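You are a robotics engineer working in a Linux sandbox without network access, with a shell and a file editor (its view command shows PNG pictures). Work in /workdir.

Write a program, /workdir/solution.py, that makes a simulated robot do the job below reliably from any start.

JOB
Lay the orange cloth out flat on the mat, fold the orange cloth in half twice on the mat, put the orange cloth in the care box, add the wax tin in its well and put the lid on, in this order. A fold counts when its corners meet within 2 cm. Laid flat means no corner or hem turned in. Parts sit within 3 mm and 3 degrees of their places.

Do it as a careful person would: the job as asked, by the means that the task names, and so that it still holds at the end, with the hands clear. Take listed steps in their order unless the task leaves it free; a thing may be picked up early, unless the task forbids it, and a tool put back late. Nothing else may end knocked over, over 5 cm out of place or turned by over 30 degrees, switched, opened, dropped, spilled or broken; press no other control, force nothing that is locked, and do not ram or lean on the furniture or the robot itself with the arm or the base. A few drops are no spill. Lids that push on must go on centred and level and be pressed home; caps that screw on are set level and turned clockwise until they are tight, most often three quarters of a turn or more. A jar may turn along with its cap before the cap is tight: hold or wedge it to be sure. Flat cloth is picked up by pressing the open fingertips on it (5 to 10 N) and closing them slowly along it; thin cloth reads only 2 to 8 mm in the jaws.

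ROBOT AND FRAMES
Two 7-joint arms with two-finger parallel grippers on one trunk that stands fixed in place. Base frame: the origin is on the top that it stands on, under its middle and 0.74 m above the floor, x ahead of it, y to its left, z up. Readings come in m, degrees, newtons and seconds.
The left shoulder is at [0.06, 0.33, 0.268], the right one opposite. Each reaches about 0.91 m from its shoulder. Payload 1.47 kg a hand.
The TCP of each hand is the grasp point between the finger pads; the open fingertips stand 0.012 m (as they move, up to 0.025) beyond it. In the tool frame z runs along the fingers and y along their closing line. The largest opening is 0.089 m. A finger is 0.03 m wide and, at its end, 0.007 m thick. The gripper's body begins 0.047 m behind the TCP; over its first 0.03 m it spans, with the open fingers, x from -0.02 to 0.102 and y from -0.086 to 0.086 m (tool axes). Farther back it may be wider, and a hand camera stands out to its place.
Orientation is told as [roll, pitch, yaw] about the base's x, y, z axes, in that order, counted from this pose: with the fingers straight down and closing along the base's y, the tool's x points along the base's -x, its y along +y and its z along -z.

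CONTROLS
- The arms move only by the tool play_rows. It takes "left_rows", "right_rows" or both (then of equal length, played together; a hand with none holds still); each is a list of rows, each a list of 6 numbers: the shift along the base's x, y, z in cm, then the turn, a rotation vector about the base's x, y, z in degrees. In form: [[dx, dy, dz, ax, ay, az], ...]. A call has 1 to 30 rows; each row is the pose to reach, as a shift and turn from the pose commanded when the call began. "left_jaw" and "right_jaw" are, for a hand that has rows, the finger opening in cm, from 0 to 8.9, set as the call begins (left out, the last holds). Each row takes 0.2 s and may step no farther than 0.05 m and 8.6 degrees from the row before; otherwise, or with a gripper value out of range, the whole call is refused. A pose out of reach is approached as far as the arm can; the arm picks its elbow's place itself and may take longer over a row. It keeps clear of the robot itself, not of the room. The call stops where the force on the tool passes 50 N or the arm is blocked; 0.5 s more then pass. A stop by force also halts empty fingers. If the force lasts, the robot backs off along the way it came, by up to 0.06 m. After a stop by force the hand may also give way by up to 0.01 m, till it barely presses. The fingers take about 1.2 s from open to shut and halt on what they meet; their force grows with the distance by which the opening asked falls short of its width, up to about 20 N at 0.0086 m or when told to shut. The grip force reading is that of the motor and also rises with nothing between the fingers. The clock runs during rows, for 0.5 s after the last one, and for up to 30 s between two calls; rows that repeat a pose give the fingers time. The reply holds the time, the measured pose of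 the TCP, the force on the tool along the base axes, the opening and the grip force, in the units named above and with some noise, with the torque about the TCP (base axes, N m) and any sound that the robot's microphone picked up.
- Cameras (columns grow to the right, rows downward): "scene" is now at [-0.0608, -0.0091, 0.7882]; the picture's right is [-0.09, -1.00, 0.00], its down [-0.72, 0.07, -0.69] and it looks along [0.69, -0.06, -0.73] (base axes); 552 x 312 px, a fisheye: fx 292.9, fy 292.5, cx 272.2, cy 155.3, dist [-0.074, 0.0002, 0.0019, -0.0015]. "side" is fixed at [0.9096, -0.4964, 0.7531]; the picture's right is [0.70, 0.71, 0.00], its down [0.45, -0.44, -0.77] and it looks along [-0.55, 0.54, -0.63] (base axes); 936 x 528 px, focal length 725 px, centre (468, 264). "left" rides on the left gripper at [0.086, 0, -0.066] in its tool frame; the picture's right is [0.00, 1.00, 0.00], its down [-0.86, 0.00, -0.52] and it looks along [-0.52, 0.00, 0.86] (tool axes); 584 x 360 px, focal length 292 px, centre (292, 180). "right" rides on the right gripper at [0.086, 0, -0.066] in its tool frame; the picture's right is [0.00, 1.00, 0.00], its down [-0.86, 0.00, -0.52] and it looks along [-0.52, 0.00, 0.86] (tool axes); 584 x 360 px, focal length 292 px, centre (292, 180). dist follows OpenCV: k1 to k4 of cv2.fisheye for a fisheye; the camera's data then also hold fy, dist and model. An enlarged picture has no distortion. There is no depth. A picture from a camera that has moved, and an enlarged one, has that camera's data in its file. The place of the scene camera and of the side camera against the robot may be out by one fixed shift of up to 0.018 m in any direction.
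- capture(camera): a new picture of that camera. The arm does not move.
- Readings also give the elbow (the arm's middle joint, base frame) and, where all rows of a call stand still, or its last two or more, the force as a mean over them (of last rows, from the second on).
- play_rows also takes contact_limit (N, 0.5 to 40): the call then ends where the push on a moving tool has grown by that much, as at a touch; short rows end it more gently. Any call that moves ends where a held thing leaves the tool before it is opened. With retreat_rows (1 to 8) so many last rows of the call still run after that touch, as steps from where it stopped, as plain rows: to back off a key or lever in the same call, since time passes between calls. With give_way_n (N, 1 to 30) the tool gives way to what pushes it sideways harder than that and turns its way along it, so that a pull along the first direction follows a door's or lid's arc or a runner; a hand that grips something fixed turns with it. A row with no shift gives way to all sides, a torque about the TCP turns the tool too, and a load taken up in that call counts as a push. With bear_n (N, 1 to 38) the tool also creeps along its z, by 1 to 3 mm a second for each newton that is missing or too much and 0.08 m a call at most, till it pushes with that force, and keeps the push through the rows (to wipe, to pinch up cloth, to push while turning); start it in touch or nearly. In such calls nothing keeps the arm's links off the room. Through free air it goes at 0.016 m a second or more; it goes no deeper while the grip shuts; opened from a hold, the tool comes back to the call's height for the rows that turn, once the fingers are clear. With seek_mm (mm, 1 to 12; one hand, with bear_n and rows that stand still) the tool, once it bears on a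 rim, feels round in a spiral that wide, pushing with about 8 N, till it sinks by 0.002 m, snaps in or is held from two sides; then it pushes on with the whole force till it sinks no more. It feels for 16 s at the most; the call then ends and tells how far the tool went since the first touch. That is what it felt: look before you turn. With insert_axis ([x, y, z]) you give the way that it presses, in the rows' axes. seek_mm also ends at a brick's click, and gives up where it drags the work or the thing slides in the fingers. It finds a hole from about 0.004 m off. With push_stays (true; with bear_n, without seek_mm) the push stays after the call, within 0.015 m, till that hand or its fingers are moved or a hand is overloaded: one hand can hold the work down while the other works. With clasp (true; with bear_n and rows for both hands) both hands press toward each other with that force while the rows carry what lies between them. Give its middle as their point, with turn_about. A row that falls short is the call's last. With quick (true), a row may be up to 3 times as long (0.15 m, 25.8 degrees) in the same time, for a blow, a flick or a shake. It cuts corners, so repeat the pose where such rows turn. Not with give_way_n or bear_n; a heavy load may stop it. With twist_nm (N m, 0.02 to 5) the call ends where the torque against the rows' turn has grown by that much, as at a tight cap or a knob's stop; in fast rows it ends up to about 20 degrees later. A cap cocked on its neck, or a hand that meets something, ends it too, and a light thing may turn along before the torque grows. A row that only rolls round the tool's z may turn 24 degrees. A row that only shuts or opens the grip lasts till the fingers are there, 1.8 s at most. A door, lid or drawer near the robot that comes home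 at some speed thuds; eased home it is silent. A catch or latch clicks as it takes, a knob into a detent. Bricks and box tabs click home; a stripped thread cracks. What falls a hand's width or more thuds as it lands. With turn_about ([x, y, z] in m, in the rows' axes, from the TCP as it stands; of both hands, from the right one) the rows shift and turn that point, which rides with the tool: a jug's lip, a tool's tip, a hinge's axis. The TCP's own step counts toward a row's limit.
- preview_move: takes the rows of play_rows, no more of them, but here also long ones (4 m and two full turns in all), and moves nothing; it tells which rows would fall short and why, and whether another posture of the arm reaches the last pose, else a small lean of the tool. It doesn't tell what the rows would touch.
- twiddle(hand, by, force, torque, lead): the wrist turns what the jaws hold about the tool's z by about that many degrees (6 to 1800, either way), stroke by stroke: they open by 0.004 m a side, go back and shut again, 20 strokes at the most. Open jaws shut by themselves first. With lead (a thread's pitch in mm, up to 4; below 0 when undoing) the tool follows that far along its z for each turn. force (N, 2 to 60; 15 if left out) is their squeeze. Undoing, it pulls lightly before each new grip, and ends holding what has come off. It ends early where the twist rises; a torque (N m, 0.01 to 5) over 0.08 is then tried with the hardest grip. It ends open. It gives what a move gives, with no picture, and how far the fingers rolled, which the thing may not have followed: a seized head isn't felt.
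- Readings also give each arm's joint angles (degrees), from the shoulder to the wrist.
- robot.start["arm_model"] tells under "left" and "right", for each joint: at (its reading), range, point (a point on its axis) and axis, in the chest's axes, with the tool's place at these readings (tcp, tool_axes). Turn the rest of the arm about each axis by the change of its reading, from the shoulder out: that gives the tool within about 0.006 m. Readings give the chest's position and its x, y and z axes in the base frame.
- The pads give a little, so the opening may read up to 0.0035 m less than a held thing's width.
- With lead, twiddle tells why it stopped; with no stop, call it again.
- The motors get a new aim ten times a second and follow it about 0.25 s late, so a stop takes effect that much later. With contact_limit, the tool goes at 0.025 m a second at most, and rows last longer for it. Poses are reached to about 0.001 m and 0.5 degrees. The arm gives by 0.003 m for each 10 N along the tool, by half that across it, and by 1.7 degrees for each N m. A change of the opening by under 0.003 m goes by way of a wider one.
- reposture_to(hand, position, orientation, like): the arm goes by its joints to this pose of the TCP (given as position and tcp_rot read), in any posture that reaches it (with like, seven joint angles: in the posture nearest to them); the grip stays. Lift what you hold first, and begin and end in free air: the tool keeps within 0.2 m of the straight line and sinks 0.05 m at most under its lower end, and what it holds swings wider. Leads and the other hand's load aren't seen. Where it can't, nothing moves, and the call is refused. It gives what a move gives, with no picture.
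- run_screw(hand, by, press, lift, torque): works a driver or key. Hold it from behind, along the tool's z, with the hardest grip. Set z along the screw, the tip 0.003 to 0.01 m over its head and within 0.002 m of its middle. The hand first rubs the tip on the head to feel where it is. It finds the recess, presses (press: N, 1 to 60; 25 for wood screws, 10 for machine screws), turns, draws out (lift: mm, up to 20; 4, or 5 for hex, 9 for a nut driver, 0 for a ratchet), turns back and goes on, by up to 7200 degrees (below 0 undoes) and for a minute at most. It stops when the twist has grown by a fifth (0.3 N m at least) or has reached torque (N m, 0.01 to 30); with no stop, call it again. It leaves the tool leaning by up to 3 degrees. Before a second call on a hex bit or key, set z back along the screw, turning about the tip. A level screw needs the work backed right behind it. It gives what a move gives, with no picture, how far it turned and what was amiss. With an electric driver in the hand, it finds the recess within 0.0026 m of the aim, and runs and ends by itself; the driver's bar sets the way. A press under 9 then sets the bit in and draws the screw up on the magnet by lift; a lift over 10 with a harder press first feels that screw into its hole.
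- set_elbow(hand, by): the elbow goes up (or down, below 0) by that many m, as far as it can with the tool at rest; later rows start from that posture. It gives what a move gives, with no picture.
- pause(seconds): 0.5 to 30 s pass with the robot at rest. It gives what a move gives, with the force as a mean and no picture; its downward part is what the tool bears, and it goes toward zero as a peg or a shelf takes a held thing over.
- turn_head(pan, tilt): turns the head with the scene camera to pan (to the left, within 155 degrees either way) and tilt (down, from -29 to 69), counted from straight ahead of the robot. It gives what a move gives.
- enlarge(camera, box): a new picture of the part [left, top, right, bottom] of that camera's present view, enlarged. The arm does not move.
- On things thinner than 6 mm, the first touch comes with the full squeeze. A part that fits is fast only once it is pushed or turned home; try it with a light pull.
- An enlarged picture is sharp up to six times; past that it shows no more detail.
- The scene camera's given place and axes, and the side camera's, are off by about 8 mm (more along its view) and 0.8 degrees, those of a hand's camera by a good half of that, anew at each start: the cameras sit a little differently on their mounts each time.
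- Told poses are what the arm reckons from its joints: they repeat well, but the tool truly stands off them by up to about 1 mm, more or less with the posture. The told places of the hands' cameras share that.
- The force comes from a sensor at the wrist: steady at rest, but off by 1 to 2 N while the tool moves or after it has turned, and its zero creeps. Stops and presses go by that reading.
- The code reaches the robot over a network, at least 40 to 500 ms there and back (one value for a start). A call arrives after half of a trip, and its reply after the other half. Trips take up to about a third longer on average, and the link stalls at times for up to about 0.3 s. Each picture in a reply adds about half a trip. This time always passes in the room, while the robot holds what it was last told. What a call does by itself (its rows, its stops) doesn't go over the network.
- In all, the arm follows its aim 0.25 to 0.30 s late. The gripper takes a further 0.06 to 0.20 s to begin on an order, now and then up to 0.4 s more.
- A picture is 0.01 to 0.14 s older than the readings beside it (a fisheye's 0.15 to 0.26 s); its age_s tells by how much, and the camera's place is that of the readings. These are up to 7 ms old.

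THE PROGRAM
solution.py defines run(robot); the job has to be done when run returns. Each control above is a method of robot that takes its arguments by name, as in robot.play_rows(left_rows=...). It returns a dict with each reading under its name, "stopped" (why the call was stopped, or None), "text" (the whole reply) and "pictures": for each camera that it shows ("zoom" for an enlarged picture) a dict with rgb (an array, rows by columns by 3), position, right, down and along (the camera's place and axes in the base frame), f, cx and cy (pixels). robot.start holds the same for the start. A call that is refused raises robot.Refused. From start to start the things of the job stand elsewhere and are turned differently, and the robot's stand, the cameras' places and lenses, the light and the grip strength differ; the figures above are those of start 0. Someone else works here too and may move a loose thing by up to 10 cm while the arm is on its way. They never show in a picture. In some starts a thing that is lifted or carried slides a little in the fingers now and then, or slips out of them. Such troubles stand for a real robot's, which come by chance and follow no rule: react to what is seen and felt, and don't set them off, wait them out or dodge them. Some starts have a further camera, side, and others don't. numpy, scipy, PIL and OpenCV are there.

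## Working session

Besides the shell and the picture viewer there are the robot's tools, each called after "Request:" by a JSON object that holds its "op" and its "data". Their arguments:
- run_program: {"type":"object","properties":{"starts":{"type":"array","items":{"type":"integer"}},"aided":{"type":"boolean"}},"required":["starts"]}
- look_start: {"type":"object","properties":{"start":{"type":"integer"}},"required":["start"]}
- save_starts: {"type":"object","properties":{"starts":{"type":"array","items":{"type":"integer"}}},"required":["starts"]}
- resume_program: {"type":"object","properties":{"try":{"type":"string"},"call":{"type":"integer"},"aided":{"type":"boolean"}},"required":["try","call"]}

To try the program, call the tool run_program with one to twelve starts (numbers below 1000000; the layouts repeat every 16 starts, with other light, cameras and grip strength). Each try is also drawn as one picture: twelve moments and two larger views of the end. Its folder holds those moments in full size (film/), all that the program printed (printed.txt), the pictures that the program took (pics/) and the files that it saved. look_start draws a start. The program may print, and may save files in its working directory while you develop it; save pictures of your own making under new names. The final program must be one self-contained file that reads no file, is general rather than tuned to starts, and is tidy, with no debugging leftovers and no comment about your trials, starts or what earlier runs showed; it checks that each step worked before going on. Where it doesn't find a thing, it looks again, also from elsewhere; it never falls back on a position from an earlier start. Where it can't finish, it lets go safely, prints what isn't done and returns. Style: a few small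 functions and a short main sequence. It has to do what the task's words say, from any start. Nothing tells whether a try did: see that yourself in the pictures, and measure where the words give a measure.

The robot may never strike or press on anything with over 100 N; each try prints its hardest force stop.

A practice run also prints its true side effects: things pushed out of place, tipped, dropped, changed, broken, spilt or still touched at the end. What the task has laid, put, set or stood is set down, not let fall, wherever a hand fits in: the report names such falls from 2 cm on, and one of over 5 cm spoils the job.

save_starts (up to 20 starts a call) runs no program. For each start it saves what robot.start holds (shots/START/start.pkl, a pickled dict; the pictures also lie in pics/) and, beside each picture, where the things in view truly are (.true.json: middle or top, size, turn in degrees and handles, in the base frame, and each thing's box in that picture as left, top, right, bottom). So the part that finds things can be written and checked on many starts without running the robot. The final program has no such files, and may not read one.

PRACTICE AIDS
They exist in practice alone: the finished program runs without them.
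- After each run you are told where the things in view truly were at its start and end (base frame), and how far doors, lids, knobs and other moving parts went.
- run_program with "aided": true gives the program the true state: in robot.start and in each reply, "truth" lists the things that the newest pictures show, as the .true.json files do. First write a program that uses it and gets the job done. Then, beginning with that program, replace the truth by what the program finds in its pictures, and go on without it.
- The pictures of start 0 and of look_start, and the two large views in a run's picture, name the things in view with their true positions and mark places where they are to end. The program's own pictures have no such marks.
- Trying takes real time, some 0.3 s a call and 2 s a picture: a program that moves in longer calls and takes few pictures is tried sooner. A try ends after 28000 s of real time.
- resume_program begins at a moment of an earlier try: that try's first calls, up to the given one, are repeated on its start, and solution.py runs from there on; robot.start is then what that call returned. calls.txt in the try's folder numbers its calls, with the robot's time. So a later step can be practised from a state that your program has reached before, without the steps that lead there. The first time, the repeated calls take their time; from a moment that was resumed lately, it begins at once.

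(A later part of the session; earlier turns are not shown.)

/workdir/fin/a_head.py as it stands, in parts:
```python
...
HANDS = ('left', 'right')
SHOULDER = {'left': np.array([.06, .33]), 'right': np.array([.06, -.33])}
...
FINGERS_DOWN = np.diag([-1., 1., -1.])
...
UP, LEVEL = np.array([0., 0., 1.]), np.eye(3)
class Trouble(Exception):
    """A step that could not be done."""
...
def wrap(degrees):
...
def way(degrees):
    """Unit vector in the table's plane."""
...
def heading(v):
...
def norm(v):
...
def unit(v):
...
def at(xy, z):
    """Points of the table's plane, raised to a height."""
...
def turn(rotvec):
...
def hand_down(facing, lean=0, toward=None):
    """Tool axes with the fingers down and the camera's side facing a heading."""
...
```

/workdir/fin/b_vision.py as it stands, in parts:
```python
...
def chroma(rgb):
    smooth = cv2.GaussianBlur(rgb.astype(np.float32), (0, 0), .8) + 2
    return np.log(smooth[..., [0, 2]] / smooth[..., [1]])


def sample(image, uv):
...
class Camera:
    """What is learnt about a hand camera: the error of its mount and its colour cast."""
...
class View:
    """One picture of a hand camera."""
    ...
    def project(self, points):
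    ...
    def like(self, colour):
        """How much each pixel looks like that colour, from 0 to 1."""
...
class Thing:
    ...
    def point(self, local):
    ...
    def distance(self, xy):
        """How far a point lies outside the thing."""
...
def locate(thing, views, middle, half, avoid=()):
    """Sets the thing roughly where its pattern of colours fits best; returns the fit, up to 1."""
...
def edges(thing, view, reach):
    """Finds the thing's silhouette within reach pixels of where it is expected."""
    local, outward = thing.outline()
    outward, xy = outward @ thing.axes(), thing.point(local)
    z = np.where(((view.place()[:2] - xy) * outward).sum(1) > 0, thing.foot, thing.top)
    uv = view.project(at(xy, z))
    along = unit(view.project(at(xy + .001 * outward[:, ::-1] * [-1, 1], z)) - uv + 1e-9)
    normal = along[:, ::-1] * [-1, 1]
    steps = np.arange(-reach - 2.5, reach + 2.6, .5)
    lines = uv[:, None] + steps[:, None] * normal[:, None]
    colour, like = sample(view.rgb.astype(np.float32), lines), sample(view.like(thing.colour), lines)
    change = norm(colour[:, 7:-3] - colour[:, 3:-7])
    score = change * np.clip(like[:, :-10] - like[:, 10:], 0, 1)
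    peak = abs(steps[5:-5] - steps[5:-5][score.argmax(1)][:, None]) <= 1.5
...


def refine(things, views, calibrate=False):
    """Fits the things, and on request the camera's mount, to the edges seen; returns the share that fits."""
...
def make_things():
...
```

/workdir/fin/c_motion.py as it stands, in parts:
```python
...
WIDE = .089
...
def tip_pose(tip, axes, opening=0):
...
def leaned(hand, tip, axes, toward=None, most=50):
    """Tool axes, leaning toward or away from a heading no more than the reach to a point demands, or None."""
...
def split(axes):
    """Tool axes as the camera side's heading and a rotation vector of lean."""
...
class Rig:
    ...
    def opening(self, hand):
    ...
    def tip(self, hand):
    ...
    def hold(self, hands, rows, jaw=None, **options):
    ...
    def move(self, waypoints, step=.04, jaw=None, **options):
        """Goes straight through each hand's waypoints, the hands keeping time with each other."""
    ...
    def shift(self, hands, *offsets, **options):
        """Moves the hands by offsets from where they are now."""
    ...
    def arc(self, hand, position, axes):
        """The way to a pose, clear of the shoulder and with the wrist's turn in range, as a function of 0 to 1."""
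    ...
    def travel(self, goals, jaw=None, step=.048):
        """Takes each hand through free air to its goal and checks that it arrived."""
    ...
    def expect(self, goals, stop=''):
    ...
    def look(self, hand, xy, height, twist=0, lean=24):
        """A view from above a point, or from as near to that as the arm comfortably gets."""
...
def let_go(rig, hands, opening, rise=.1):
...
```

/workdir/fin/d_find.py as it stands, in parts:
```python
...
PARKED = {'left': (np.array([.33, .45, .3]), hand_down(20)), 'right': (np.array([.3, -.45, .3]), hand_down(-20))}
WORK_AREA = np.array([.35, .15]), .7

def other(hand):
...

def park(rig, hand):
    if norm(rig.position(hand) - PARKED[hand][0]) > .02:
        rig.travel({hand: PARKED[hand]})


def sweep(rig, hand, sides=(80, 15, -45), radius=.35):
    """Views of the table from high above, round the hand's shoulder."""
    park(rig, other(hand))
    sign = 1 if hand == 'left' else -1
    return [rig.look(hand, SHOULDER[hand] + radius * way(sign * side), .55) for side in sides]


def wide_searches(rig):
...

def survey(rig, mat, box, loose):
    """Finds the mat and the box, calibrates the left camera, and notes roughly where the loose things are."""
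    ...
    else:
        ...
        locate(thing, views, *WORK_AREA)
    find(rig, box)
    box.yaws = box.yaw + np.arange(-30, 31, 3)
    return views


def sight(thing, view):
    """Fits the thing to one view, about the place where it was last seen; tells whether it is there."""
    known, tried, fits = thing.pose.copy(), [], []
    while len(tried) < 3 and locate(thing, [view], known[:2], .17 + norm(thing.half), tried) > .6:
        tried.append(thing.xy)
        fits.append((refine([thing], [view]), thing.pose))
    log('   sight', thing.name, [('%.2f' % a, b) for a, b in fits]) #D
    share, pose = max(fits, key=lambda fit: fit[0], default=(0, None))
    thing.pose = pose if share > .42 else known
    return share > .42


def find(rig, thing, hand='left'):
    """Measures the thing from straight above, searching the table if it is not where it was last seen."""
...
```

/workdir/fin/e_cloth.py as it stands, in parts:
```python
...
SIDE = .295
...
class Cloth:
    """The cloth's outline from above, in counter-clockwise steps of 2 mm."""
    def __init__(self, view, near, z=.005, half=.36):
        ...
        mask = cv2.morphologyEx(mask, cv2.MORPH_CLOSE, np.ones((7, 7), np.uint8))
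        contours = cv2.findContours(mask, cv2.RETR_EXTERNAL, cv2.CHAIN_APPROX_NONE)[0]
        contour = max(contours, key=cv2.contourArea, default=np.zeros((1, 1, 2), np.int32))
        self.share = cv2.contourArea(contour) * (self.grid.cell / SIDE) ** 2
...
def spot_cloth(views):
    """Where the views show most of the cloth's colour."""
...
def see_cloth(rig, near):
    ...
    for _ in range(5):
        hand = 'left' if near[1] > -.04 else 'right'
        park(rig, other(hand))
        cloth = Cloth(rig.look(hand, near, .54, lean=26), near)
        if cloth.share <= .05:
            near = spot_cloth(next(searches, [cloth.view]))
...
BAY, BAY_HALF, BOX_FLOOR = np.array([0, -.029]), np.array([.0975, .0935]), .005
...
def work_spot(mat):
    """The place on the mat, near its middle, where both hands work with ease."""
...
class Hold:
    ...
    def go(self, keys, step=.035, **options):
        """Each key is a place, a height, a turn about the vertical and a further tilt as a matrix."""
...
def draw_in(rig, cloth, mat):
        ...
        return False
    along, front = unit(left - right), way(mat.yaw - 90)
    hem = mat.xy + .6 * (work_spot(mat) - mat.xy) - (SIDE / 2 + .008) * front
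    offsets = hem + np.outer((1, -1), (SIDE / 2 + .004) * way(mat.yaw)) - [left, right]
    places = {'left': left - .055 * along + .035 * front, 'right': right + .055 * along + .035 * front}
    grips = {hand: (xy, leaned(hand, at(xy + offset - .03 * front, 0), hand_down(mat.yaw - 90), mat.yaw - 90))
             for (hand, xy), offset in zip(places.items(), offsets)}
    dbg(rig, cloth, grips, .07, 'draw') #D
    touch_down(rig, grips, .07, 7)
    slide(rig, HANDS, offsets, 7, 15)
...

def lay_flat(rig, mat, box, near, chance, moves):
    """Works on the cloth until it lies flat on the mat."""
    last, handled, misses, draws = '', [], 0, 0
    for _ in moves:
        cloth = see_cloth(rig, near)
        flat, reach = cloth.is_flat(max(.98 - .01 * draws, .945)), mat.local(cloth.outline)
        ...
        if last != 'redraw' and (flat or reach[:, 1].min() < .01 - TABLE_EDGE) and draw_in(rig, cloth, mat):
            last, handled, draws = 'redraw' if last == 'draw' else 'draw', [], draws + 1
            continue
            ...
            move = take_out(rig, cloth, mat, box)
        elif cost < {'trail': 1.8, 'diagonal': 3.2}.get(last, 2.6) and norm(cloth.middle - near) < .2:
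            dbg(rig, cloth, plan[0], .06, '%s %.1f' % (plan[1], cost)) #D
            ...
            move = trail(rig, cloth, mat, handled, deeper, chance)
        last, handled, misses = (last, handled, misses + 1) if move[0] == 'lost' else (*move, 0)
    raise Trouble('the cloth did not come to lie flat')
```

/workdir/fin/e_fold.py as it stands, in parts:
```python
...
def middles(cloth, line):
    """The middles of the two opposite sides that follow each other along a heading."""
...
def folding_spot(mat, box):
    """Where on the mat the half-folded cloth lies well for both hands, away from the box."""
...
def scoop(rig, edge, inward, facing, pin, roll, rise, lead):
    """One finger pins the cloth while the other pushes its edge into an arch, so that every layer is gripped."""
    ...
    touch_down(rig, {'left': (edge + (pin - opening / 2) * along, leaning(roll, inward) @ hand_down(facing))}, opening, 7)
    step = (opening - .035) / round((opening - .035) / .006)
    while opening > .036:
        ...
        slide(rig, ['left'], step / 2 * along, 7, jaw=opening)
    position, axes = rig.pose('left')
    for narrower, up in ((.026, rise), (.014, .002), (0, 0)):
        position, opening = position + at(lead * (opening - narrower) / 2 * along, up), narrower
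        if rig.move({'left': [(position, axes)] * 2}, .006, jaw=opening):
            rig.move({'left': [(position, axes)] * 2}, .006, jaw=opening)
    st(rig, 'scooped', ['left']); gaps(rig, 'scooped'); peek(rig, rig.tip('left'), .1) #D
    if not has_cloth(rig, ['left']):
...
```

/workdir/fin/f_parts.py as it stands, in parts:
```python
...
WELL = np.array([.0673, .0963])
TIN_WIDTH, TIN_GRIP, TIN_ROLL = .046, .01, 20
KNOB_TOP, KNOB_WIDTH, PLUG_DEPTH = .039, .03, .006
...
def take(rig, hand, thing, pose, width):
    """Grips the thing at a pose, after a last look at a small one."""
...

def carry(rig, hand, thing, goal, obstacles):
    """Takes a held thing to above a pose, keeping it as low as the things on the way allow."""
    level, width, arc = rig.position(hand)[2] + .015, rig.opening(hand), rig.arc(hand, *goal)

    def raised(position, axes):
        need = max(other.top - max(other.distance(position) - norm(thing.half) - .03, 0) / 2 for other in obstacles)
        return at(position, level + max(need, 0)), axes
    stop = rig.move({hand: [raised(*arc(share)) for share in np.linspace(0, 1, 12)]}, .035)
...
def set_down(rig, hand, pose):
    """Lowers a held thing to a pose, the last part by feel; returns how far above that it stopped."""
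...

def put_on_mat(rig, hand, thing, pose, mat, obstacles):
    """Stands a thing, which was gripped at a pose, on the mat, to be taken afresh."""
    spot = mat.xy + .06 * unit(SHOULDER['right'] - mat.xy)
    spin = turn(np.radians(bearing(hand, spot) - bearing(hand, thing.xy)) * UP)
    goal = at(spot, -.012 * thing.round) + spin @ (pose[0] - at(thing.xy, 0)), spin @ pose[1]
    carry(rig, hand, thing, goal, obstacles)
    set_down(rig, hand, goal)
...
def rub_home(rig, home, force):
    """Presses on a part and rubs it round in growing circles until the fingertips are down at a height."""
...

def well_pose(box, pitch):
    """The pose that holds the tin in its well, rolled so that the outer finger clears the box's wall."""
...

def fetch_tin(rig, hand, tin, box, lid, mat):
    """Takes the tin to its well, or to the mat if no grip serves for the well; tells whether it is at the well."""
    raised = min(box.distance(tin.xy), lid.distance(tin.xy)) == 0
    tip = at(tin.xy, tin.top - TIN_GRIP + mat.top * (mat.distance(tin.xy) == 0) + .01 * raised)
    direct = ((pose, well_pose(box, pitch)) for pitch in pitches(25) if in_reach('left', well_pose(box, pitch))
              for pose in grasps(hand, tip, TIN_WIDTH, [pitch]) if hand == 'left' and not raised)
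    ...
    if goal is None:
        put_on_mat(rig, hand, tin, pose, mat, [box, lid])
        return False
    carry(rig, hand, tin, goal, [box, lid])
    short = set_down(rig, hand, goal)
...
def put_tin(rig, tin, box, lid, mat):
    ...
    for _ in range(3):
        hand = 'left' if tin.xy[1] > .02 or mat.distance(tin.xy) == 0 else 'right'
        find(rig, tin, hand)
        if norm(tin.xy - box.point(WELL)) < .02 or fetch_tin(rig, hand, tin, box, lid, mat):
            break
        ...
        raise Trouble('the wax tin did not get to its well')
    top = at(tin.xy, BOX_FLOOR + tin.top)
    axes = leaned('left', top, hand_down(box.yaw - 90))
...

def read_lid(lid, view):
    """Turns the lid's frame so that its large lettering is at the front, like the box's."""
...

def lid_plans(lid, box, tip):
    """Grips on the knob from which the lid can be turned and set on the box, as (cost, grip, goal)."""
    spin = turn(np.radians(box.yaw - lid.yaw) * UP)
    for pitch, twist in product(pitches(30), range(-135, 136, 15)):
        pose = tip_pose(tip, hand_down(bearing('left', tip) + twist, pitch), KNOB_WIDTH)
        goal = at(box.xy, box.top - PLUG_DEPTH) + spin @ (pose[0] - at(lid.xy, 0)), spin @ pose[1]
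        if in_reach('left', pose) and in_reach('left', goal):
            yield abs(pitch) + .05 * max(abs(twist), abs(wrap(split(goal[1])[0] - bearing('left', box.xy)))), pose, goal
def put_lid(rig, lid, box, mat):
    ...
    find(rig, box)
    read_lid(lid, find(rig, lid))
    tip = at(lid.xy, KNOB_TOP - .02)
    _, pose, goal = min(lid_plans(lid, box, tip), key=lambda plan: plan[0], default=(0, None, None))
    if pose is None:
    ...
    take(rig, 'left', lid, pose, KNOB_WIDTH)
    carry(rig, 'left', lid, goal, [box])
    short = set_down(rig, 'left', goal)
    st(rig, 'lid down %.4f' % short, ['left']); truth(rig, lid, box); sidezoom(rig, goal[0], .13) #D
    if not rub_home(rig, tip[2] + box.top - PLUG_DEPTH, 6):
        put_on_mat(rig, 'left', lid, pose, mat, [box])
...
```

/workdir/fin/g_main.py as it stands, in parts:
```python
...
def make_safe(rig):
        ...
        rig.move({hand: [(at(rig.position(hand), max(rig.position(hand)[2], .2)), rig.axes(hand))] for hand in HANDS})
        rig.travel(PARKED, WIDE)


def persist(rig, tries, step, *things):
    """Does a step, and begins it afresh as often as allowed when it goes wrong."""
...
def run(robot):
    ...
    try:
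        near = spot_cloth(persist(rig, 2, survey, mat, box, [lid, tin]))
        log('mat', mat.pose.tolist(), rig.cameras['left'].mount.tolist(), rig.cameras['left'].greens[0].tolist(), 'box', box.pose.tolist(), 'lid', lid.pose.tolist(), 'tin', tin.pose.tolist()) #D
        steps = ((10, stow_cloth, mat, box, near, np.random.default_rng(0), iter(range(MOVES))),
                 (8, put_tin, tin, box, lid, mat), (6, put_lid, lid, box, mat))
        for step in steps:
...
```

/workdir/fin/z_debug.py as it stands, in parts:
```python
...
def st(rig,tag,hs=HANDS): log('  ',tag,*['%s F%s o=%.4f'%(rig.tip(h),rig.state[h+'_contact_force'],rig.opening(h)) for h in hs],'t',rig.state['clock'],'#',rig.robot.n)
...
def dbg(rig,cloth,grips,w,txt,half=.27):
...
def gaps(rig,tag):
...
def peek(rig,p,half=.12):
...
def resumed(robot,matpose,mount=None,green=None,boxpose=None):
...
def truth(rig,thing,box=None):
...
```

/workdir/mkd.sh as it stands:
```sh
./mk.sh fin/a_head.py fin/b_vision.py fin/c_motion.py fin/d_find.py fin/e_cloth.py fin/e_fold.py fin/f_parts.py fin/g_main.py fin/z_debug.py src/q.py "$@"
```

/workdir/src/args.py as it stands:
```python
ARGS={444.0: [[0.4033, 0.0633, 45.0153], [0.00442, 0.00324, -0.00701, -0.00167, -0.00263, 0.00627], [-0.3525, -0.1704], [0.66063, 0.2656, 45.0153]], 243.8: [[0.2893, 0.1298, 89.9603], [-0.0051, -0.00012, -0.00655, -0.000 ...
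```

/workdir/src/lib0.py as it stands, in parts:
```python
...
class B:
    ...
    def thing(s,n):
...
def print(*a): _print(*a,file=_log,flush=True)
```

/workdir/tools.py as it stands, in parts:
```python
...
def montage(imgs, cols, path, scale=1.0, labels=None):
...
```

View /workdir/tmp/m.png

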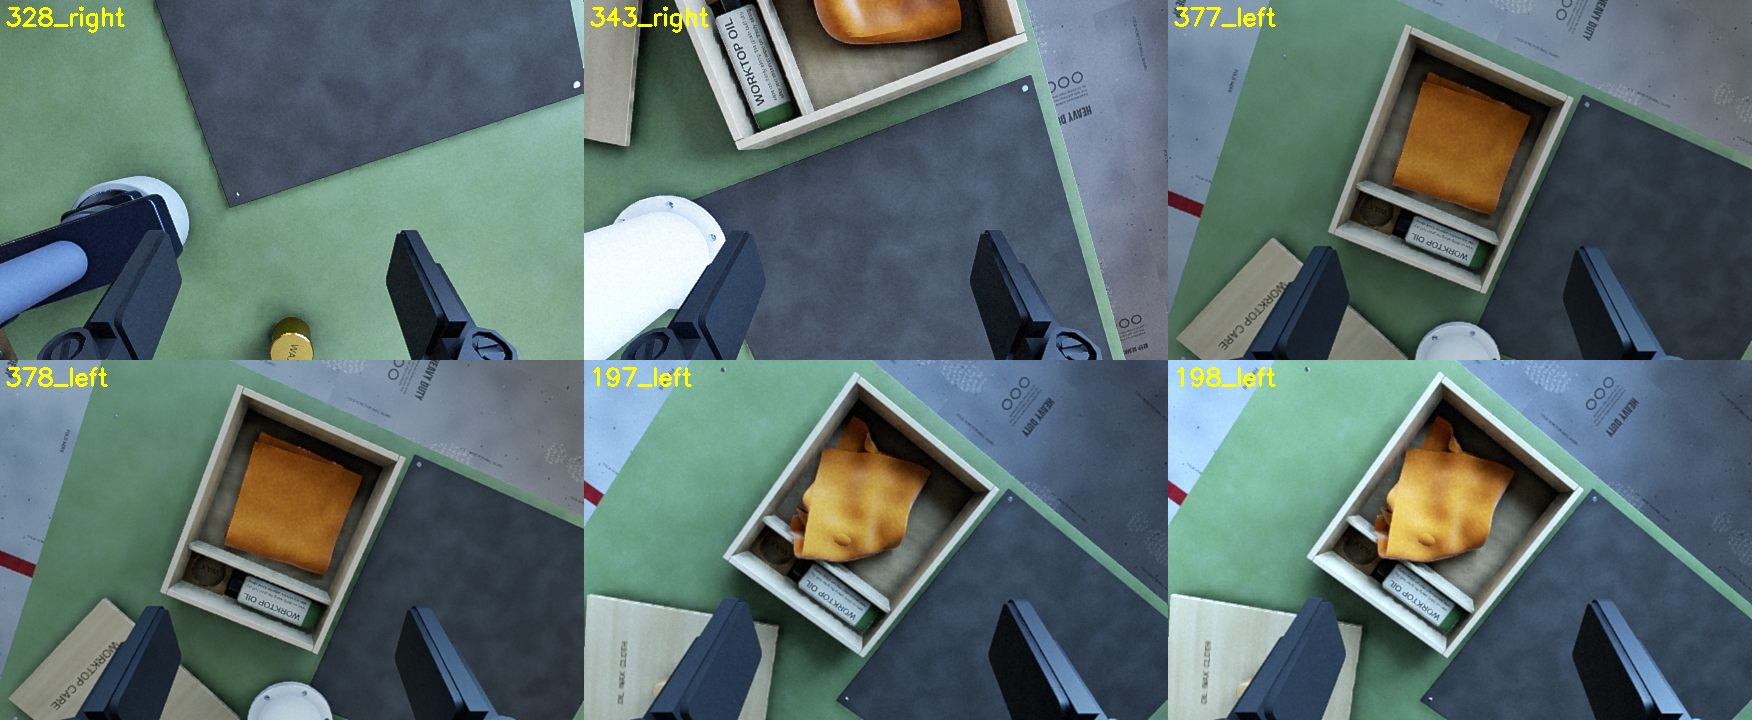

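```bash
cd /workdir && grep -h -o "^[0-9.]* \[0.3[23][0-9]*, 0.4[45][0-9]*, 0.[23][0-9]*\][^|]*" runs/057_start14/trace.txt | head -3 | cut -c1-170; python3 - <<'E'
import re
s=open('fin/b_vision.py').read()
s=s.replace("""    colour, like = sample(view.rgb.astype(np.float32), lines), sample(view.like(thing.colour), lines)
""","""    colour, like = sample(view.rgb.astype(np.float32), lines), sample(np.minimum(thing.glare * view.like(thing.colour), 1), lines)
""".replace("thing.glare","4"))
open('fin/b_vision.py','w').write(s)

s=open('fin/d_find.py').read()
s=s.replace("""    known, tried, fits = thing.pose.copy(), [], []
    while len(tried) < 3 and locate(thing, [view], known[:2], .17 + norm(thing.half), tried) > .6:
""","""    known, tried = thing.pose.copy(), []
    fits = [(refine([thing], [view]), thing.pose)]
    while len(tried) < 3 and locate(thing, [view], known[:2], .17 + norm(thing.half), tried) > .55:
""").replace("""    share, pose = max(fits, key=lambda fit: fit[0], default=(0, None))
    thing.pose = pose if share > .42 else known
    return share > .42""","""    share, pose = max(fits, key=lambda fit: fit[0])
    thing.pose = pose if share > .55 else known
    return share > .55""")
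s=s.replace("def find(rig, thing, hand='left'):","def find(rig, thing):").replace("""        park(rig, other(hand))
        view = rig.look(hand, expected, .3 if thing.round else .43)
""","""        view = look_at(rig, expected, .3 if thing.round else .43)
""")
s=s.replace("""def sweep(""",'''def look_at(rig, xy, height):
    """A view of a place, by the left hand wherever that gets there easily."""
    hand = 'left' if xy[1] > -.04 or xy[1] > -.12 and xy[0] > .3 else 'right'
    park(rig, other(hand))
    close = norm(xy - SHOULDER[hand]) < .25 and height < .4
    return rig.look(hand, xy, height, lean=0 if close else 25)


def sweep(''')
s=s.replace('''def park(rig, hand):
    if norm(rig.position(hand) - PARKED[hand][0]) > .02:
        rig.travel({hand: PARKED[hand]})
''','''def park(rig, hand):
    """Takes a hand out of the way and unwinds its arm if that has got into an odd posture."""
    position, axes = PARKED[hand]
    if norm(rig.position(hand) - position) > .02:
        with suppress(Trouble):
            rig.travel({hand: PARKED[hand]})
    if abs(np.subtract(rig.state[hand + '_joint angles'], PARKED_JOINTS)).max() > 100:
        log('   REPOSTURE', hand, rig.state[hand + '_joint angles']) #D
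        angles = Rotation.from_matrix(axes @ FINGERS_DOWN).as_euler('xyz', degrees=True)
        rig.state = rig.robot.reposture_to(hand=hand, position=position.tolist(), orientation=angles.tolist(), like=PARKED_JOINTS)
    rig.expect({hand: PARKED[hand]})
''')
s=s.replace("WORK_AREA = ","PARKED_JOINTS = [0, -42, 0, 140, 0, 83, 0]\nWORK_AREA = ")
s=s.replace("""    find(rig, box)
    box.yaws = box.yaw + np.arange(-30, 31, 3)
    return views""","""    turn_by_print(box, find(rig, box), 1)
    box.yaws = box.yaw + np.arange(-30, 31, 3)""")
s=s.replace("def survey(",'''def turn_by_print(thing, view, side):
    """Turns the thing's frame so that its end with the most print lies on that side along y."""
    x, y = np.meshgrid(np.arange(-.07, .07, .001), np.arange(.055, .1, .001))
    grey = view.rgb.mean(2).astype(np.float32)
    ink = [sample(cv2.blur(grey, (9, 9)) - grey, view.project(at(thing.point(np.dstack([x, end * y])), thing.top))).std()
           for end in (side, -side)]
    log('   print', thing.name, ink) #D
    thing.pose[2] = wrap(thing.yaw + 180 * (ink[1] > ink[0]))


def survey(''')
open('fin/d_find.py','w').write(s)

s=open('fin/f_parts.py').read()
i=s.index('def read_lid'); j=s.index('def lid_plans'); s=s[:i]+s[j:]
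s=s.replace("read_lid(lid, find(rig, lid))","turn_by_print(lid, find(rig, lid), -1)")
s=s.replace("""        hand = 'left' if tin.xy[1] > .02 or mat.distance(tin.xy) == 0 else 'right'
        find(rig, tin, hand)
        if norm(tin.xy - box.point(WELL)) < .02 or fetch_tin(rig, hand, tin, box, lid, mat):""","""        find(rig, tin)
        if norm(tin.xy - box.point(WELL)) < .02 or fetch_tin(rig, tin, box, lid, mat):""")
s=s.replace("def fetch_tin(rig, hand, tin, box, lid, mat):","def fetch_tin(rig, tin, box, lid, mat):").replace("""    raised = min(box""","""    hand = 'left' if tin.xy[1] > .02 or mat.distance(tin.xy) == 0 else 'right'
    park(rig, other(hand))
    raised = min(box""")
i=s.index("    top = at(tin.xy, BOX_FLOOR + tin.top)"); j=s.index("def lid_plans")
s=s[:i]+'''    seated = press_home(rig, at(tin.xy, BOX_FLOOR + tin.top), box.yaw - 90, 5)
    truth(rig, tin, box) #D
    if not seated:
        raise Trouble('the wax tin does not sit in its well')


'''+s[j:]
s=s.replace("def well_pose(",'''def press_home(rig, top, facing, force):
    """Presses on a part with the shut fingers; tells whether its top is down where it belongs."""
    axes = leaned('left', top, hand_down(facing))
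    rig.travel({'left': tip_pose(top + .06 * UP, axes)}, 0)
    rig.hold(['left'], 2)
    set_down(rig, 'left', tip_pose(top, axes))
    seated = rub_home(rig, top[2], force)
    rig.shift(['left'], .1 * UP)
    return seated


def well_pose(''')
s=s.replace("def lid_plans(lid, box, tip):","def lid_plans(lid, box, foot):").replace("""    spin = turn(np.radians(box.yaw - lid.yaw) * UP)
""","""    spin, tip = turn(np.radians(box.yaw - lid.yaw) * UP), foot + (KNOB_TOP - .02) * UP
""").replace("spin @ (pose[0] - at(lid.xy, 0)), spin @ pose[1]\n        if in_reach","spin @ (pose[0] - foot), spin @ pose[1]\n        if in_reach")
s=s.replace("""    tip = at(lid.xy, KNOB_TOP - .02)
    _, pose, goal = min(lid_plans(lid, box, tip),""","""    foot, knob = at(lid.xy, mat.top * (mat.distance(lid.xy) == 0)), at(box.xy, box.top - PLUG_DEPTH + KNOB_TOP)
    _, pose, goal = min(lid_plans(lid, box, foot),""")
i=s.index("    if not rub_home(rig, tip[2] + box.top")
s=s[:i]+'''    rub_home(rig, knob[2] - .02, 6)
    let_go(rig, ['left'], .06)
    truth(rig, lid, box) #D
    if not press_home(rig, knob, box.yaw - 90, 6):
        take(rig, 'left', lid, goal, KNOB_WIDTH)
        lid.pose = box.pose.copy()
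        put_on_mat(rig, 'left', lid, goal, mat, [box], box.top - PLUG_DEPTH)
        raise Trouble('the lid did not go on')
    truth(rig, lid, box) #D


'''
s=s.replace('''def put_on_mat(rig, hand, thing, pose, mat, obstacles):
    """Stands a thing, which was gripped at a pose, on the mat, to be taken afresh."""''','''def put_on_mat(rig, hand, thing, pose, mat, obstacles, foot):
    """Stands a thing, which was gripped at a pose while its foot was at that height, on the mat."""''')
s=s.replace("goal = at(spot, -.012 * thing.round) + spin @ (pose[0] - at(thing.xy, 0)), spin @ pose[1]\n    carry(rig, hand, thing, goal, obstacles)","goal = at(spot, -.006) + spin @ (pose[0] - at(thing.xy, foot)), spin @ pose[1]\n    carry(rig, hand, thing, goal, obstacles)")
s=s.replace("put_on_mat(rig, hand, tin, pose, mat, [box, lid])","put_on_mat(rig, hand, tin, pose, mat, [box, lid], foot)")
s=s.replace("    tip = at(tin.xy, tin.top - TIN_GRIP + mat.top * (mat.distance(tin.xy) == 0) + .01 * raised)\n","    foot = mat.top * (mat.distance(tin.xy) == 0) + .01 * raised\n    tip = at(tin.xy, foot + tin.top - TIN_GRIP)\n")
s=s.replace("""    level, width, arc = rig.position(hand)[2] + .015, rig.opening(hand), rig.arc(hand, *goal)
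""","""    level, width, arc = rig.position(hand)[2] - foot + .017, rig.opening(hand), rig.arc(hand, *goal)
""").replace("def carry(rig, hand, thing, goal, obstacles):","def carry(rig, hand, thing, foot, goal, obstacles):").replace("carry(rig, hand, thing, goal, obstacles)\n","carry(rig, hand, thing, foot, goal, obstacles)\n").replace("carry(rig, hand, tin, goal,","carry(rig, hand, tin, foot, goal,").replace("carry(rig, 'left', lid, goal,","carry(rig, 'left', lid, foot[2], goal,")
s=s.replace("return at(position, level + max(need, 0)), axes","return at(position, level + max(need, mat_clear, 0)), axes".replace("mat_clear, ",""))
open('fin/f_parts.py','w').write(s)

s=open('fin/e_cloth.py').read()
s=s.replace("""        contours = cv2.findContours(mask, cv2.RETR_EXTERNAL, cv2.CHAIN_APPROX_NONE)[0]
""","""        core = np.argwhere(cv2.erode(mask, np.ones((35, 35), np.uint8)))[::50, ::-1].astype(float)
        contours = [contour for contour in cv2.findContours(mask, cv2.RETR_EXTERNAL, cv2.CHAIN_APPROX_NONE)[0]
                    if any(cv2.pointPolygonTest(contour, point, False) > 0 for point in core)]
""")
s=s.replace("""        hand = 'left' if near[1] > -.04 else 'right'
        park(rig, other(hand))
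        cloth = Cloth(rig.look(hand, near, .54, lean=26), near)
""","""        cloth = Cloth(look_at(rig, near, .54), near)
""")
i=s.index("    along, front = unit(left - right), way(mat.yaw - 90)"); j=s.index("    dbg(rig, cloth, grips, .07, 'draw')")
s=s[:i]+'''    along, front = unit(left - right), way(mat.yaw - 90)
    line = mat.yaw if cloth.share < .9 else heading(along)
    hem = mat.xy + np.clip(2 * (work_spot(mat) - mat.xy), -.024, .024) - (SIDE / 2 + .004) * way(line - 90)
    offsets = hem + np.outer((1, -1), (SIDE / 2 + .003) * way(line)) - [left, right]
    places = {'left': left - .062 * along + .04 * front, 'right': right + .062 * along + .04 * front}
    grips = {hand: (xy, leaned(hand, at(xy + offset - .04 * front, 0), hand_down(mat.yaw - 90), mat.yaw - 90))
             for (hand, xy), offset in zip(places.items(), offsets)}
'''+s[j:]
s=s.replace("last, handled, misses, draws = '', [], 0, 0","last, handled, misses, draws, hems = '', [], 0, 0, 0")
s=s.replace("last, handled, draws = 'redraw' if last == 'draw' else 'draw', [], draws + 1","last, handled, draws, hems = 'redraw' if last == 'draw' else 'draw', [], draws + 1, 0")
s=s.replace("and norm(cloth.middle - near) < .2:","and norm(cloth.middle - near) < .2 and hems < 3:")
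s=s.replace("""else (*move, 0)
""","""else (*move, 0)
        hems = (hems + (move[0] == 'hem')) * (move[0] != 'trail')
""")
s=s.replace("def lay_flat(rig, mat, box, near, chance, moves):","def lay_flat(rig, mat, box, chance, moves):").replace("""    for _ in moves:
        cloth = see""","""    near = spot_cloth(sweep(rig, 'left'))
    for _ in moves:
        cloth = see""")
open('fin/e_cloth.py','w').write(s)

s=open('fin/g_main.py').read()
s=s.replace("near = spot_cloth(persist(rig, 2, survey, mat, box, [lid, tin]))","persist(rig, 2, survey, mat, box, [lid, tin])").replace("box, near, ","box, ")
s=s.replace("""        rig.travel(PARKED, WIDE)
""","""        rig.hold(HANDS, 1, jaw=WIDE)
        for hand in sorted(HANDS, key=lambda hand: -rig.position(hand)[2]):
            park(rig, hand)
""").replace("(6, put_lid","(10, put_lid")
open('fin/g_main.py','w').write(s)
E
./mkd.sh
cat > tinv.py <<'E'
import sys,json,glob,re
def log(*a): print(*a)
exec(open('fin/a_head.py').read()+open('fin/b_vision.py').read()+open('fin/c_motion.py').read()+open('fin/d_find.py').read())
np.set_printoptions(precision=4,suppress=True)
from tools import montage
def load(f,cam):
    j=json.load(open(f[:-4]+'.json')); j['rgb']=cv2.imread(f)[...,::-1].copy(); return View(j,cam)
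def camera(d):
    L=open(d+'/log.txt').read(); cam=Camera()
    m=[l for l in L.splitlines() if l.startswith('mat ')][0]; lists=[json.loads(x) for x in re.findall(r'\[[^\]]*\]',m)]; cam.mount=np.array(lists[1]); cam.greens=[np.array(lists[2])]*5
    return cam,lists
if __name__=='__main__':
  for d in sorted(glob.glob('runs/057_*')):
    cam,lists=camera(d); fs=[f for f in sorted(glob.glob(d+'/pics/*_left.png')) for j in [json.load(open(f[:-4]+'.json'))] if abs(j['position'][2]-.43)<.005 and norm(np.array(j['position'][:2])-lists[3][:2])<.1]
    print(d)
    for f in (fs[0],fs[-1]):
        box=make_things()[1]; box.pose=np.array(lists[3])+[.03,-.02,0]; box.yaws=box.yaw+np.arange(-30,31,3); v=load(f,cam); sight(box,v)
        if f==fs[0]: turn_by_print(box,v,1)
  d='runs/057_start28'; cam,_=camera(d); ims=[]
  for f in sorted(glob.glob(d+'/pics/*_left.png')):
    j=json.load(open(f[:-4]+'.json'))
    if j['position'][2]<.25 and norm(np.array(j['position'][:2])-[.3,.02])<.1 and int(f.split('/')[-1][:3])>378:
        v=load(f,cam); tin=make_things()[3]; tin.pose[:2]=.259,.078; sight(tin,v); ims+=[v.rgb,(v.like('brass')*255).astype(np.uint8)]; break
  montage(ims,2,'tmp/m.png')
E
python3 tinv.py | sed -E 's/array//g; s/np.float32//g; s/, +/,/g' | cut -c1-170
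```

```text
44.0 [0.3306, 0.4508, 0.3001] [0.4, -0.2, -160.3] F[-0.8, 0.0, -0.7] o0.0887 q[-8.5, -36.9, -11.8, 136.8, -6.8, 79.8, 2.9] 
46.8 [0.3306, 0.4507, 0.3001] [0.4, -0.2, -160.3] F[-1.0, -0.1, -0.7] o0.0887 q[-8.5, -36.9, -11.8, 136.8, -6.8, 79.8, 2.9] 
47.9 [0.3306, 0.4508, 0.3001] [0.4, -0.2, -160.3] F[-0.6, 0.1, -0.5] o0.0887 q[-8.5, -36.9, -11.8, 136.8, -6.8, 79.8, 2.9] 
18:16:08
runs/057_start11
   sight care box [('0.12',([ 0.352 ,0.4714,89.8221])),('0.99',([ 0.3294,0.5046,90.0284])),('0.35',([ 0.3295,0.4323,90.1135])),('0.11',([ 0.2331,0.5118,82.0211]))]
   print care box [(34.948627),(1.8562675)]
   sight care box [('0.15',([ 0.3518,0.4834,90.3187])),('0.99',([ 0.3293,0.5043,90.0021])),('0.59',([ 0.3921,0.5043,90.0078])),('0.07',([  0.4019,0.5317,103.0812]))]
runs/057_start14
   sight care box [('0.46',([ 0.6861,0.24  ,44.9188])),('0.95',([ 0.6613,0.2649,44.9064])),('0.40',([ 0.6163,0.3101,44.8772])),('0.38',([ 0.6204,0.2241,44.8838]))]
   print care box [(36.39989),(1.5693288)]
   sight care box [('0.49',([ 0.6828,0.2411,45.4233])),('0.97',([ 0.6596,0.2639,45.4101])),('0.57',([ 0.7043,0.2198,45.416 ])),('0.40',([ 0.6153,0.3076,45.452 ]))]
runs/057_start15
   sight care box [('0.11',([ 0.3644,0.4818,90.2848])),('1.00',([ 0.3304,0.5034,89.7584])),('0.38',([ 0.2624,0.5037,89.815 ])),('0.45',([ 0.3304,0.5369,89.7724]))]
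   print care box [(32.217693),(1.6135648)]
   sight care box [('0.06',([ 0.3657,0.4835,90.4881])),('0.99',([ 0.3305,0.503 ,89.551 ])),('0.45',([ 0.3307,0.5364,89.5554])),('0.36',([ 0.3301,0.4321,89.7773]))]
runs/057_start16
   sight care box [('0.45',([ 0.6835,0.2458,45.0012])),('0.95',([ 0.6622,0.2671,45.043 ])),('0.12',([ 0.7947,0.1346,44.9538])),('0.57',([ 0.7064,0.2229,45.0422]))]
   print care box [(32.361042),(1.8574401)]
   sight care box [('0.49',([ 0.6852,0.2413,45.2592])),('0.57',([ 0.7059,0.2209,45.2858])),('0.99',([ 0.6615,0.2648,45.2942])),('0.30',([ 0.5878,0.3377,45.2828]))]
runs/057_start17
   sight care box [('0.47',([ 0.6967,0.2303,45.0925])),('0.95',([ 0.661 ,0.2659,45.0686])),('0.09',([ 0.6562,0.3134,76.4649])),('0.41',([ 0.6304,0.2352,45.0515]))]
   print care box [(30.273),(2.035187)]
   sight care box [('0.61',([ 0.7059,0.2209,44.3485])),('1.00',([ 0.6621,0.2656,44.3353])),('0.60',([ 0.7059,0.2208,44.329 ])),('0.09',([ 0.6403,0.2247,76.4751]))]
runs/057_start18
   sight care box [('0.56',([ 0.6753,0.2495,45.063 ])),('0.97',([ 0.6597,0.2652,45.0566])),('0.44',([ 0.6325,0.238 ,45.1313])),('0.36',([ 0.6992,0.3048,45.046 ]))]
   print care box [(29.155241),(1.8248333)]
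   sight care box [('0.57',([ 0.6751,0.2498,45.1148])),('1.00',([ 0.6596,0.2653,45.0806])),('0.57',([ 0.704 ,0.221 ,45.0727])),('0.34',([ 0.6076,0.2131,45.0436]))]
runs/057_start20
   sight care box [('0.07',([ 0.3649,0.4762,92.4401])),('0.99',([ 0.3296,0.5049,90.1281])),('0.39',([ 0.3297,0.4538,90.1384])),('0.40',([ 0.3295,0.5485,90.0352]))]
   print care box [(34.581497),(2.3036768)]
   sight care box [('0.30',([ 0.3525,0.504 ,89.5523])),('0.99',([ 0.3296,0.5046,90.086 ])),('0.38',([ 0.3297,0.4462,90.1093])),('0.38',([ 0.3296,0.5569,90.0395]))]
runs/057_start24
   sight care box [('0.55',([ 0.6763,0.2494,45.0646])),('0.95',([ 0.6603,0.2653,45.0627])),('0.38',([ 0.6223,0.227 ,44.9532])),('0.42',([ 0.6831,0.2883,45.2654]))]
   print care box [(28.049862),(1.8827449)]
   sight care box [('0.54',([ 0.6749,0.2473,45.6722])),('0.99',([ 0.6586,0.2632,45.6746])),('0.55',([ 0.7033,0.2195,45.6958])),('0.36',([ 0.6161,0.2197,45.6871]))]
runs/057_start25
   sight care box [('0.10',([ 0.352 ,0.4839,90.148 ])),('0.99',([ 0.3293,0.5039,90.0155])),('0.42',([ 0.3293,0.4703,90.0942])),('0.46',([ 0.3293,0.537 ,89.9652]))]
   print care box [(35.93653),(1.8822503)]
   sight care box [('0.11',([ 0.349 ,0.4839,88.6989])),('1.00',([ 0.326 ,0.5117,88.1701])),('0.46',([ 0.3271,0.5429,88.1409])),('0.39',([ 0.3242,0.4545,88.2024]))]
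runs/057_start28
   sight care box [('0.12',([ 0.351 ,0.4299,90.3235])),('1.00',([ 0.3287,0.4548,89.9907])),('0.38',([ 0.3286,0.402 ,90.0038])),('0.24',([ 0.5846,0.4549,89.8911]))]
   print care box [(26.36171),(1.6937145)]
   sight care box [('0.14',([ 0.3515,0.4233,90.1432])),('1.00',([ 0.3284,0.4548,90.0139])),('0.60',([ 0.3912,0.4548,89.9876])),('0.59',([ 0.3912,0.4549,90.0016]))]
runs/057_start29
   sight care box [('0.59',([ 0.3508,0.5047,89.9075])),('1.00',([ 0.3291,0.5048,89.8871])),('0.38',([ 0.329 ,0.4518,89.9053])),('0.12',([ 0.5254,0.5037,89.4675]))]
   print care box [(24.180058),(1.7395132)]
   sight care box [('0.56',([ 0.3511,0.5044,89.9381])),('1.00',([ 0.3288,0.5044,89.9173])),('0.47',([ 0.3288,0.5348,90.1038])),('0.36',([ 0.3288,0.4417,89.9005]))]
runs/057_start7
   sight care box [('0.44',([  0.6824,0.2432,225.042 ])),('0.96',([  0.66  ,0.2656,225.0395])),('0.15',([  0.5325,0.3931,224.9506])),('0.44',([  0.6348,0.2403,224.9671]))
   print care box [(1.7812505),(26.853085)]
   sight care box [('0.45',([  0.683 ,0.2428,225.0078])),('0.99',([  0.6604,0.2654,225.015 ])),('0.11',([  0.5471,0.4026,215.6661])),('0.64',([  0.6248,0.2303,224.4533]))
   sight wax tin [('0.87',([ 0.2583,0.0792,19.2773])),('0.28',([  0.2664,0.0671,-24.4707]))]
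```

View /workdir/tmp/m.png

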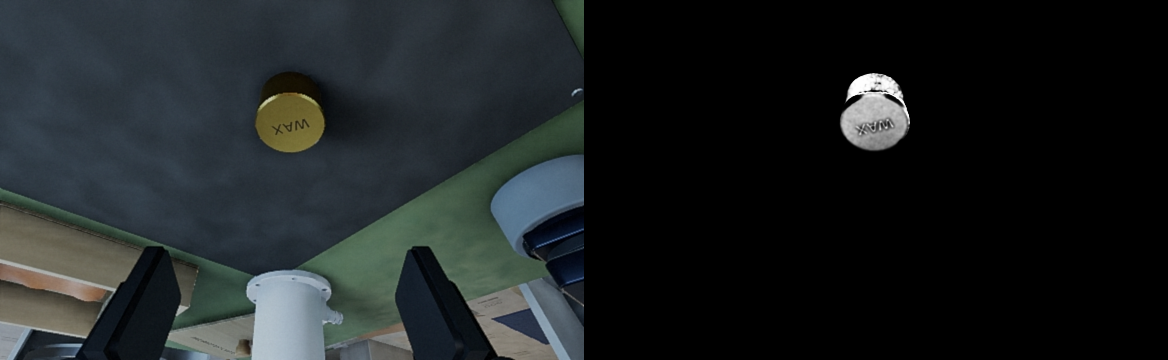

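```bash
cd /workdir && sed -i 's/    thing.pose = pose if share > .55 else known/    seen = share > (.5 if thing.round else .72)\n    thing.pose = pose if seen else known/; s/    return share > .55/    return seen/' fin/d_find.py; ls runs/057_*/pics/000_side.png; grep -H "FOLDED share 0.2" runs/057_*/log.txt; cat mkres.py; python3 corners.py 057 | grep -E "==|scooped +\(|hang +\(" 
```

```text
runs/057_start11/pics/000_side.png
runs/057_start14/pics/000_side.png
runs/057_start15/pics/000_side.png
runs/057_start16/pics/000_side.png
runs/057_start17/pics/000_side.png
runs/057_start18/pics/000_side.png
runs/057_start20/pics/000_side.png
runs/057_start24/pics/000_side.png
runs/057_start25/pics/000_side.png
runs/057_start28/pics/000_side.png
runs/057_start29/pics/000_side.png
runs/057_start7/pics/000_side.png
runs/057_start11/log.txt:#15 call 252 t 551 FOLDED share 0.264
runs/057_start14/log.txt:#7 call 146 t 310 FOLDED share 0.258
runs/057_start16/log.txt:#16 call 270 t 614 FOLDED share 0.237
runs/057_start17/log.txt:#11 call 195 t 450 FOLDED share 0.258
runs/057_start18/log.txt:#7 call 142 t 328 FOLDED share 0.255
runs/057_start24/log.txt:#7 call 140 t 297 FOLDED share 0.254
runs/057_start28/log.txt:#18 call 303 t 773 FOLDED share 0.258
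runs/057_start7/log.txt:#6 call 123 t 298 FOLDED share 0.269
runs/057_start7/log.txt:#16 call 298 t 703 FOLDED share 0.255
import re,glob,os
out={}
for f in sorted(glob.glob('/workdir/runs/*/log.txt')):
    s=open(f).read(); m=re.search(r'^mat (\[.*?\]) (\[.*?\]) (\[.*?\])',s,re.M)
    if not m: continue
    a=[[float(x) for x in re.findall(r'-?\d[\d.e-]*',g)] for g in m.groups()]
    import math
    c,si=math.cos(math.radians(a[0][2])),math.sin(math.radians(a[0][2]))
    a.append([a[0][0]+.325*c+.039*si,a[0][1]+.325*si-.039*c,a[0][2]])
    d=os.path.dirname(f)
    calls={int(l.split()[0]):float(l.split()[1]) for l in open(d+'/calls.txt') if re.match(r'\d+ [\d.]+ s',l)}
    for k in re.findall(r'call (\d+) t \d+ FLAT',s):
        out[calls[int(k)]]=[[round(x,5) for x in v] for v in a]; print(os.path.basename(d),k,calls[int(k)],a[0])
open('/workdir/src/args.py','w').write('ARGS=%r\n'%out)
== runs/057_start7
  scooped   ( 294  213   4) ( 296  214   6) ( 310  -60  14) ( 314  -53   5) max 12 0.46 0.04
  scooped   ( 295  213   4) ( 295  215   6) ( 291  217   7) ( 297  215  10) max 7 0.2 0.043
  hang      ( 386  206  70) ( 383  216  84) ( 366  215  85) ( 357  218 102) max 45 0.08 0.216
  scooped   ( 297  211   5) ( 298  212   4) ( 334  -52   5) ( 319  -70  37) max 40 0.47 0.038
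  scooped   ( 296  212   5) ( 298  212   4) ( 318  196  24) ( 292  211   9) max 34 0.25 0.041
  hang      ( 349  140   4) ( 347  138   4) ( 371  169  88) ( 409  207  82) max 121 0.13 0.215
== runs/057_start11
  scooped   ( 301  287   4) ( 300  282  10) ( 330    4  14) ( 329    9  13) max 8 0.45 0.034
  scooped   ( 301  287   4) ( 300  286   7) ( 296  289   9) ( 294  278  10) max 13 0.26 0.037
  hang      ( 355  219   4) ( 354  230   4) ( 392  268  70) ( 374  278  87) max 104 0.14 0.207
== runs/057_start14
  scooped   ( 295  213   4) ( 296  211   7) ( 313  -68  38) ( 334  -50  31) max 29 0.47 0.043
  scooped   ( 295  213   4) ( 283  209   7) ( 275  196   7) ( 287  190  10) max 26 0.22 0.036
  hang      ( 391  201  65) ( 387  204  70) ( 373  200  75) ( 373  188  82) max 28 0.09 0.211
== runs/057_start15
  scooped   ( 308  292   4) ( 302  286  11) ( 323   10  30) ( 326   13  20) max 11 0.47 0.037
== runs/057_start16
  scooped   ( 299  209   4) ( 297  202   5) ( 328  -49  51) ( 343  -37  36) max 24 0.43 0.065
  scooped   ( 299  209   4) ( 296  203   5) ( 303  217   7) ( 324  198  10) max 29 0.21 0.048
  hang      ( 385  193  66) ( 382  192  73) ( 367  213  88) ( 374  185  95) max 35 0.09 0.219
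== runs/057_start17
  scooped   ( 296  213   4) ( 297  210   6) ( 309  -52  20) ( 315  -67  10) max 19 0.47 0.035
  scooped   ( 296  213   4) ( 290  210   4) ( 290  208   8) ( 281  192  10) max 26 0.22 0.046
  hang      ( 380  200  64) ( 381  204  71) ( 363  206  83) ( 363  190  80) max 26 0.08 0.219
== runs/057_start18
  scooped   ( 295  211   4) ( 297  210   6) ( 317  -68  29) ( 318  -68  21) max 8 0.46 0.032
  scooped   ( 295  211   4) ( 297  211   6) ( 296  209   7) ( 294  203  12) max 11 0.26 0.039
  hang      ( 374  119   4) ( 372  127   4) ( 399  202  82) ( 368  190  82) max 117 0.12 0.213
== runs/057_start20
== runs/057_start24
  scooped   ( 297  210   4) ( 298  211   6) ( 313  -64  21) ( 320  -69  14) max 11 0.47 0.03
  scooped   ( 297  210   4) ( 297  211   6) ( 295  204   7) ( 290  196   9) max 17 0.27 0.038
  hang      ( 380  106   4) ( 379  108   5) ( 410  194  73) ( 369  183  72) max 116 0.14 0.214
== runs/057_start25
== runs/057_start28
  scooped   ( 301  238   4) ( 302  232  14) ( 319  -36  31) ( 327  -33  28) max 12 0.46 0.031
  scooped   ( 302  238   4) ( 299  234  10) ( 300  234  11) ( 300  223  12) max 17 0.19 0.041
  hang      ( 399  223  67) ( 385  228  75) ( 378  229  81) ( 369  216  85) max 36 0.09 0.212
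== runs/057_start29
  scooped   ( 304  278   4) ( 306  287  13) ( 305   46  49) ( 347   25  35) max 49 0.46 0.049
```

```bash
cd /workdir && cat > mkx.sh <<'E'
#!/bin/bash
# mkx.sh RUN_startN experiment.py : builds a resume experiment with that run's calibration
python3 - "$1" <<'P'
import re,sys,json
m=[l for l in open('/workdir/runs/%s/log.txt'%sys.argv[1]) if l.startswith('mat ')][0]
open('/workdir/src/args.py','w').write('ARGS=%r\n'%[json.loads(x) for x in re.findall(r'\[[^\]]*\]',m)])
P
./mk.sh fin/a_head.py fin/b_vision.py fin/c_motion.py fin/d_find.py fin/e_cloth.py fin/e_fold.py fin/f_parts.py fin/z_debug.py src/args.py src/q.py $2
E
chmod +x mkx.sh; cat > src/x1.py <<'E'
def run(robot):
    rig,mat,box,lid,tin=resumed(robot,*ARGS[:4])
    cloth=Cloth(rig.view('left'),folding_spot(mat,box))
    hems, fold = middles(cloth, 0); inward=heading(hems-fold); gaps(rig,'FOLD2')
    hold = scoop(rig, fold + Q['pside'] * way(inward - 90), inward, inward - 90, Q['pin'], Q['roll'], Q['prise'], Q['plead'])
    hold.go([(hold.middle, z, 0, LEVEL) for z in (.04, .19)], .035)
    st(rig, 'hang', ['left']); gaps(rig, 'hang'); peek(rig, rig.tip('left') - .04 * UP, .1)
E
python3 - <<'E'
s=open('/workdir/fin/e_fold.py').read()
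s=s.replace("""    step = (opening - .035)""","""    st(rig, 'pinned', ['left']); peek(rig, at(edge, .01), .05) #D
    step = (opening - .035)""").replace("""    position, axes = rig.pose('left')
""","""    st(rig, 'arched', ['left']); peek(rig, at(edge, .01), .05) #D
    position, axes = rig.pose('left')
""").replace("""            rig.move({'left': [(position, axes)] * 2}, .006, jaw=opening)
""","""            rig.move({'left': [(position, axes)] * 2}, .006, jaw=opening)
        peek(rig, at(edge, .01), .05) #D
""")
open('/workdir/fin/e_fold.py','w').write(s)
E
cat > src/q.py <<'E'
MOVES=20
Q=dict(end=.1,stop=.025,aside=.012,stroke=.008,pre=.009,pside=0,pin=.054,roll=4.5,prise=.003,plead=1.0,pend=.028,pz=.02)
E
./mkx.sh 057_start18 src/x1.py
```

```text
18:17:22
```

Request:
{"op": "resume_program", "data": {"try": "057_start18", "call": 142, "aided": true}}

```text
start 18: the program ran to its end; ended at 358 s after 25 calls; force stops 0; side effects: care cloth is still touched; picture: runs/058_start18/film.png
truly, at the start (base frame, m): orange cloth middle [0.18, -0.14, 0.021], its own corners [[0.123, -0.242, 0.001], [0.181, -0.156, 0.001], [0.136, -0.042, 0.001], [0.274, -0.172, 0.001]], 27% lying open; mat top [0.403, 0.064, 0.003], turned 45.0 degrees; care box top [0.681, 0.245, 0.005], turned 45.0 degrees; wax tin middle [0.237, 0.33, 0.016], turned 64.0 degrees; box lid middle [0.488, 0.581, 0.02], turned 144.0 degrees; oil flask middle [0.57, 0.312, 0.018], turned 45.0 degrees; care box middle [0.66, 0.266, 0.028], turned 45.0 degrees
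truly, at the end (base frame, m): orange cloth middle [0.383, 0.136, 0.146], its own corners [[0.385, 0.194, 0.064], [0.365, 0.178, 0.075], [0.369, 0.197, 0.072], [0.386, 0.2, 0.072]], 8% lying open; mat top [0.403, 0.064, 0.003], turned 45.0 degrees; care box top [0.681, 0.245, 0.005], turned 45.0 degrees; wax tin middle [0.237, 0.33, 0.016], turned 64.0 degrees; box lid middle [0.488, 0.581, 0.02], turned 144.0 degrees; oil flask middle [0.57, 0.312, 0.018], turned 45.0 degrees; care box middle [0.66, 0.266, 0.028], turned 45.0 degrees
```

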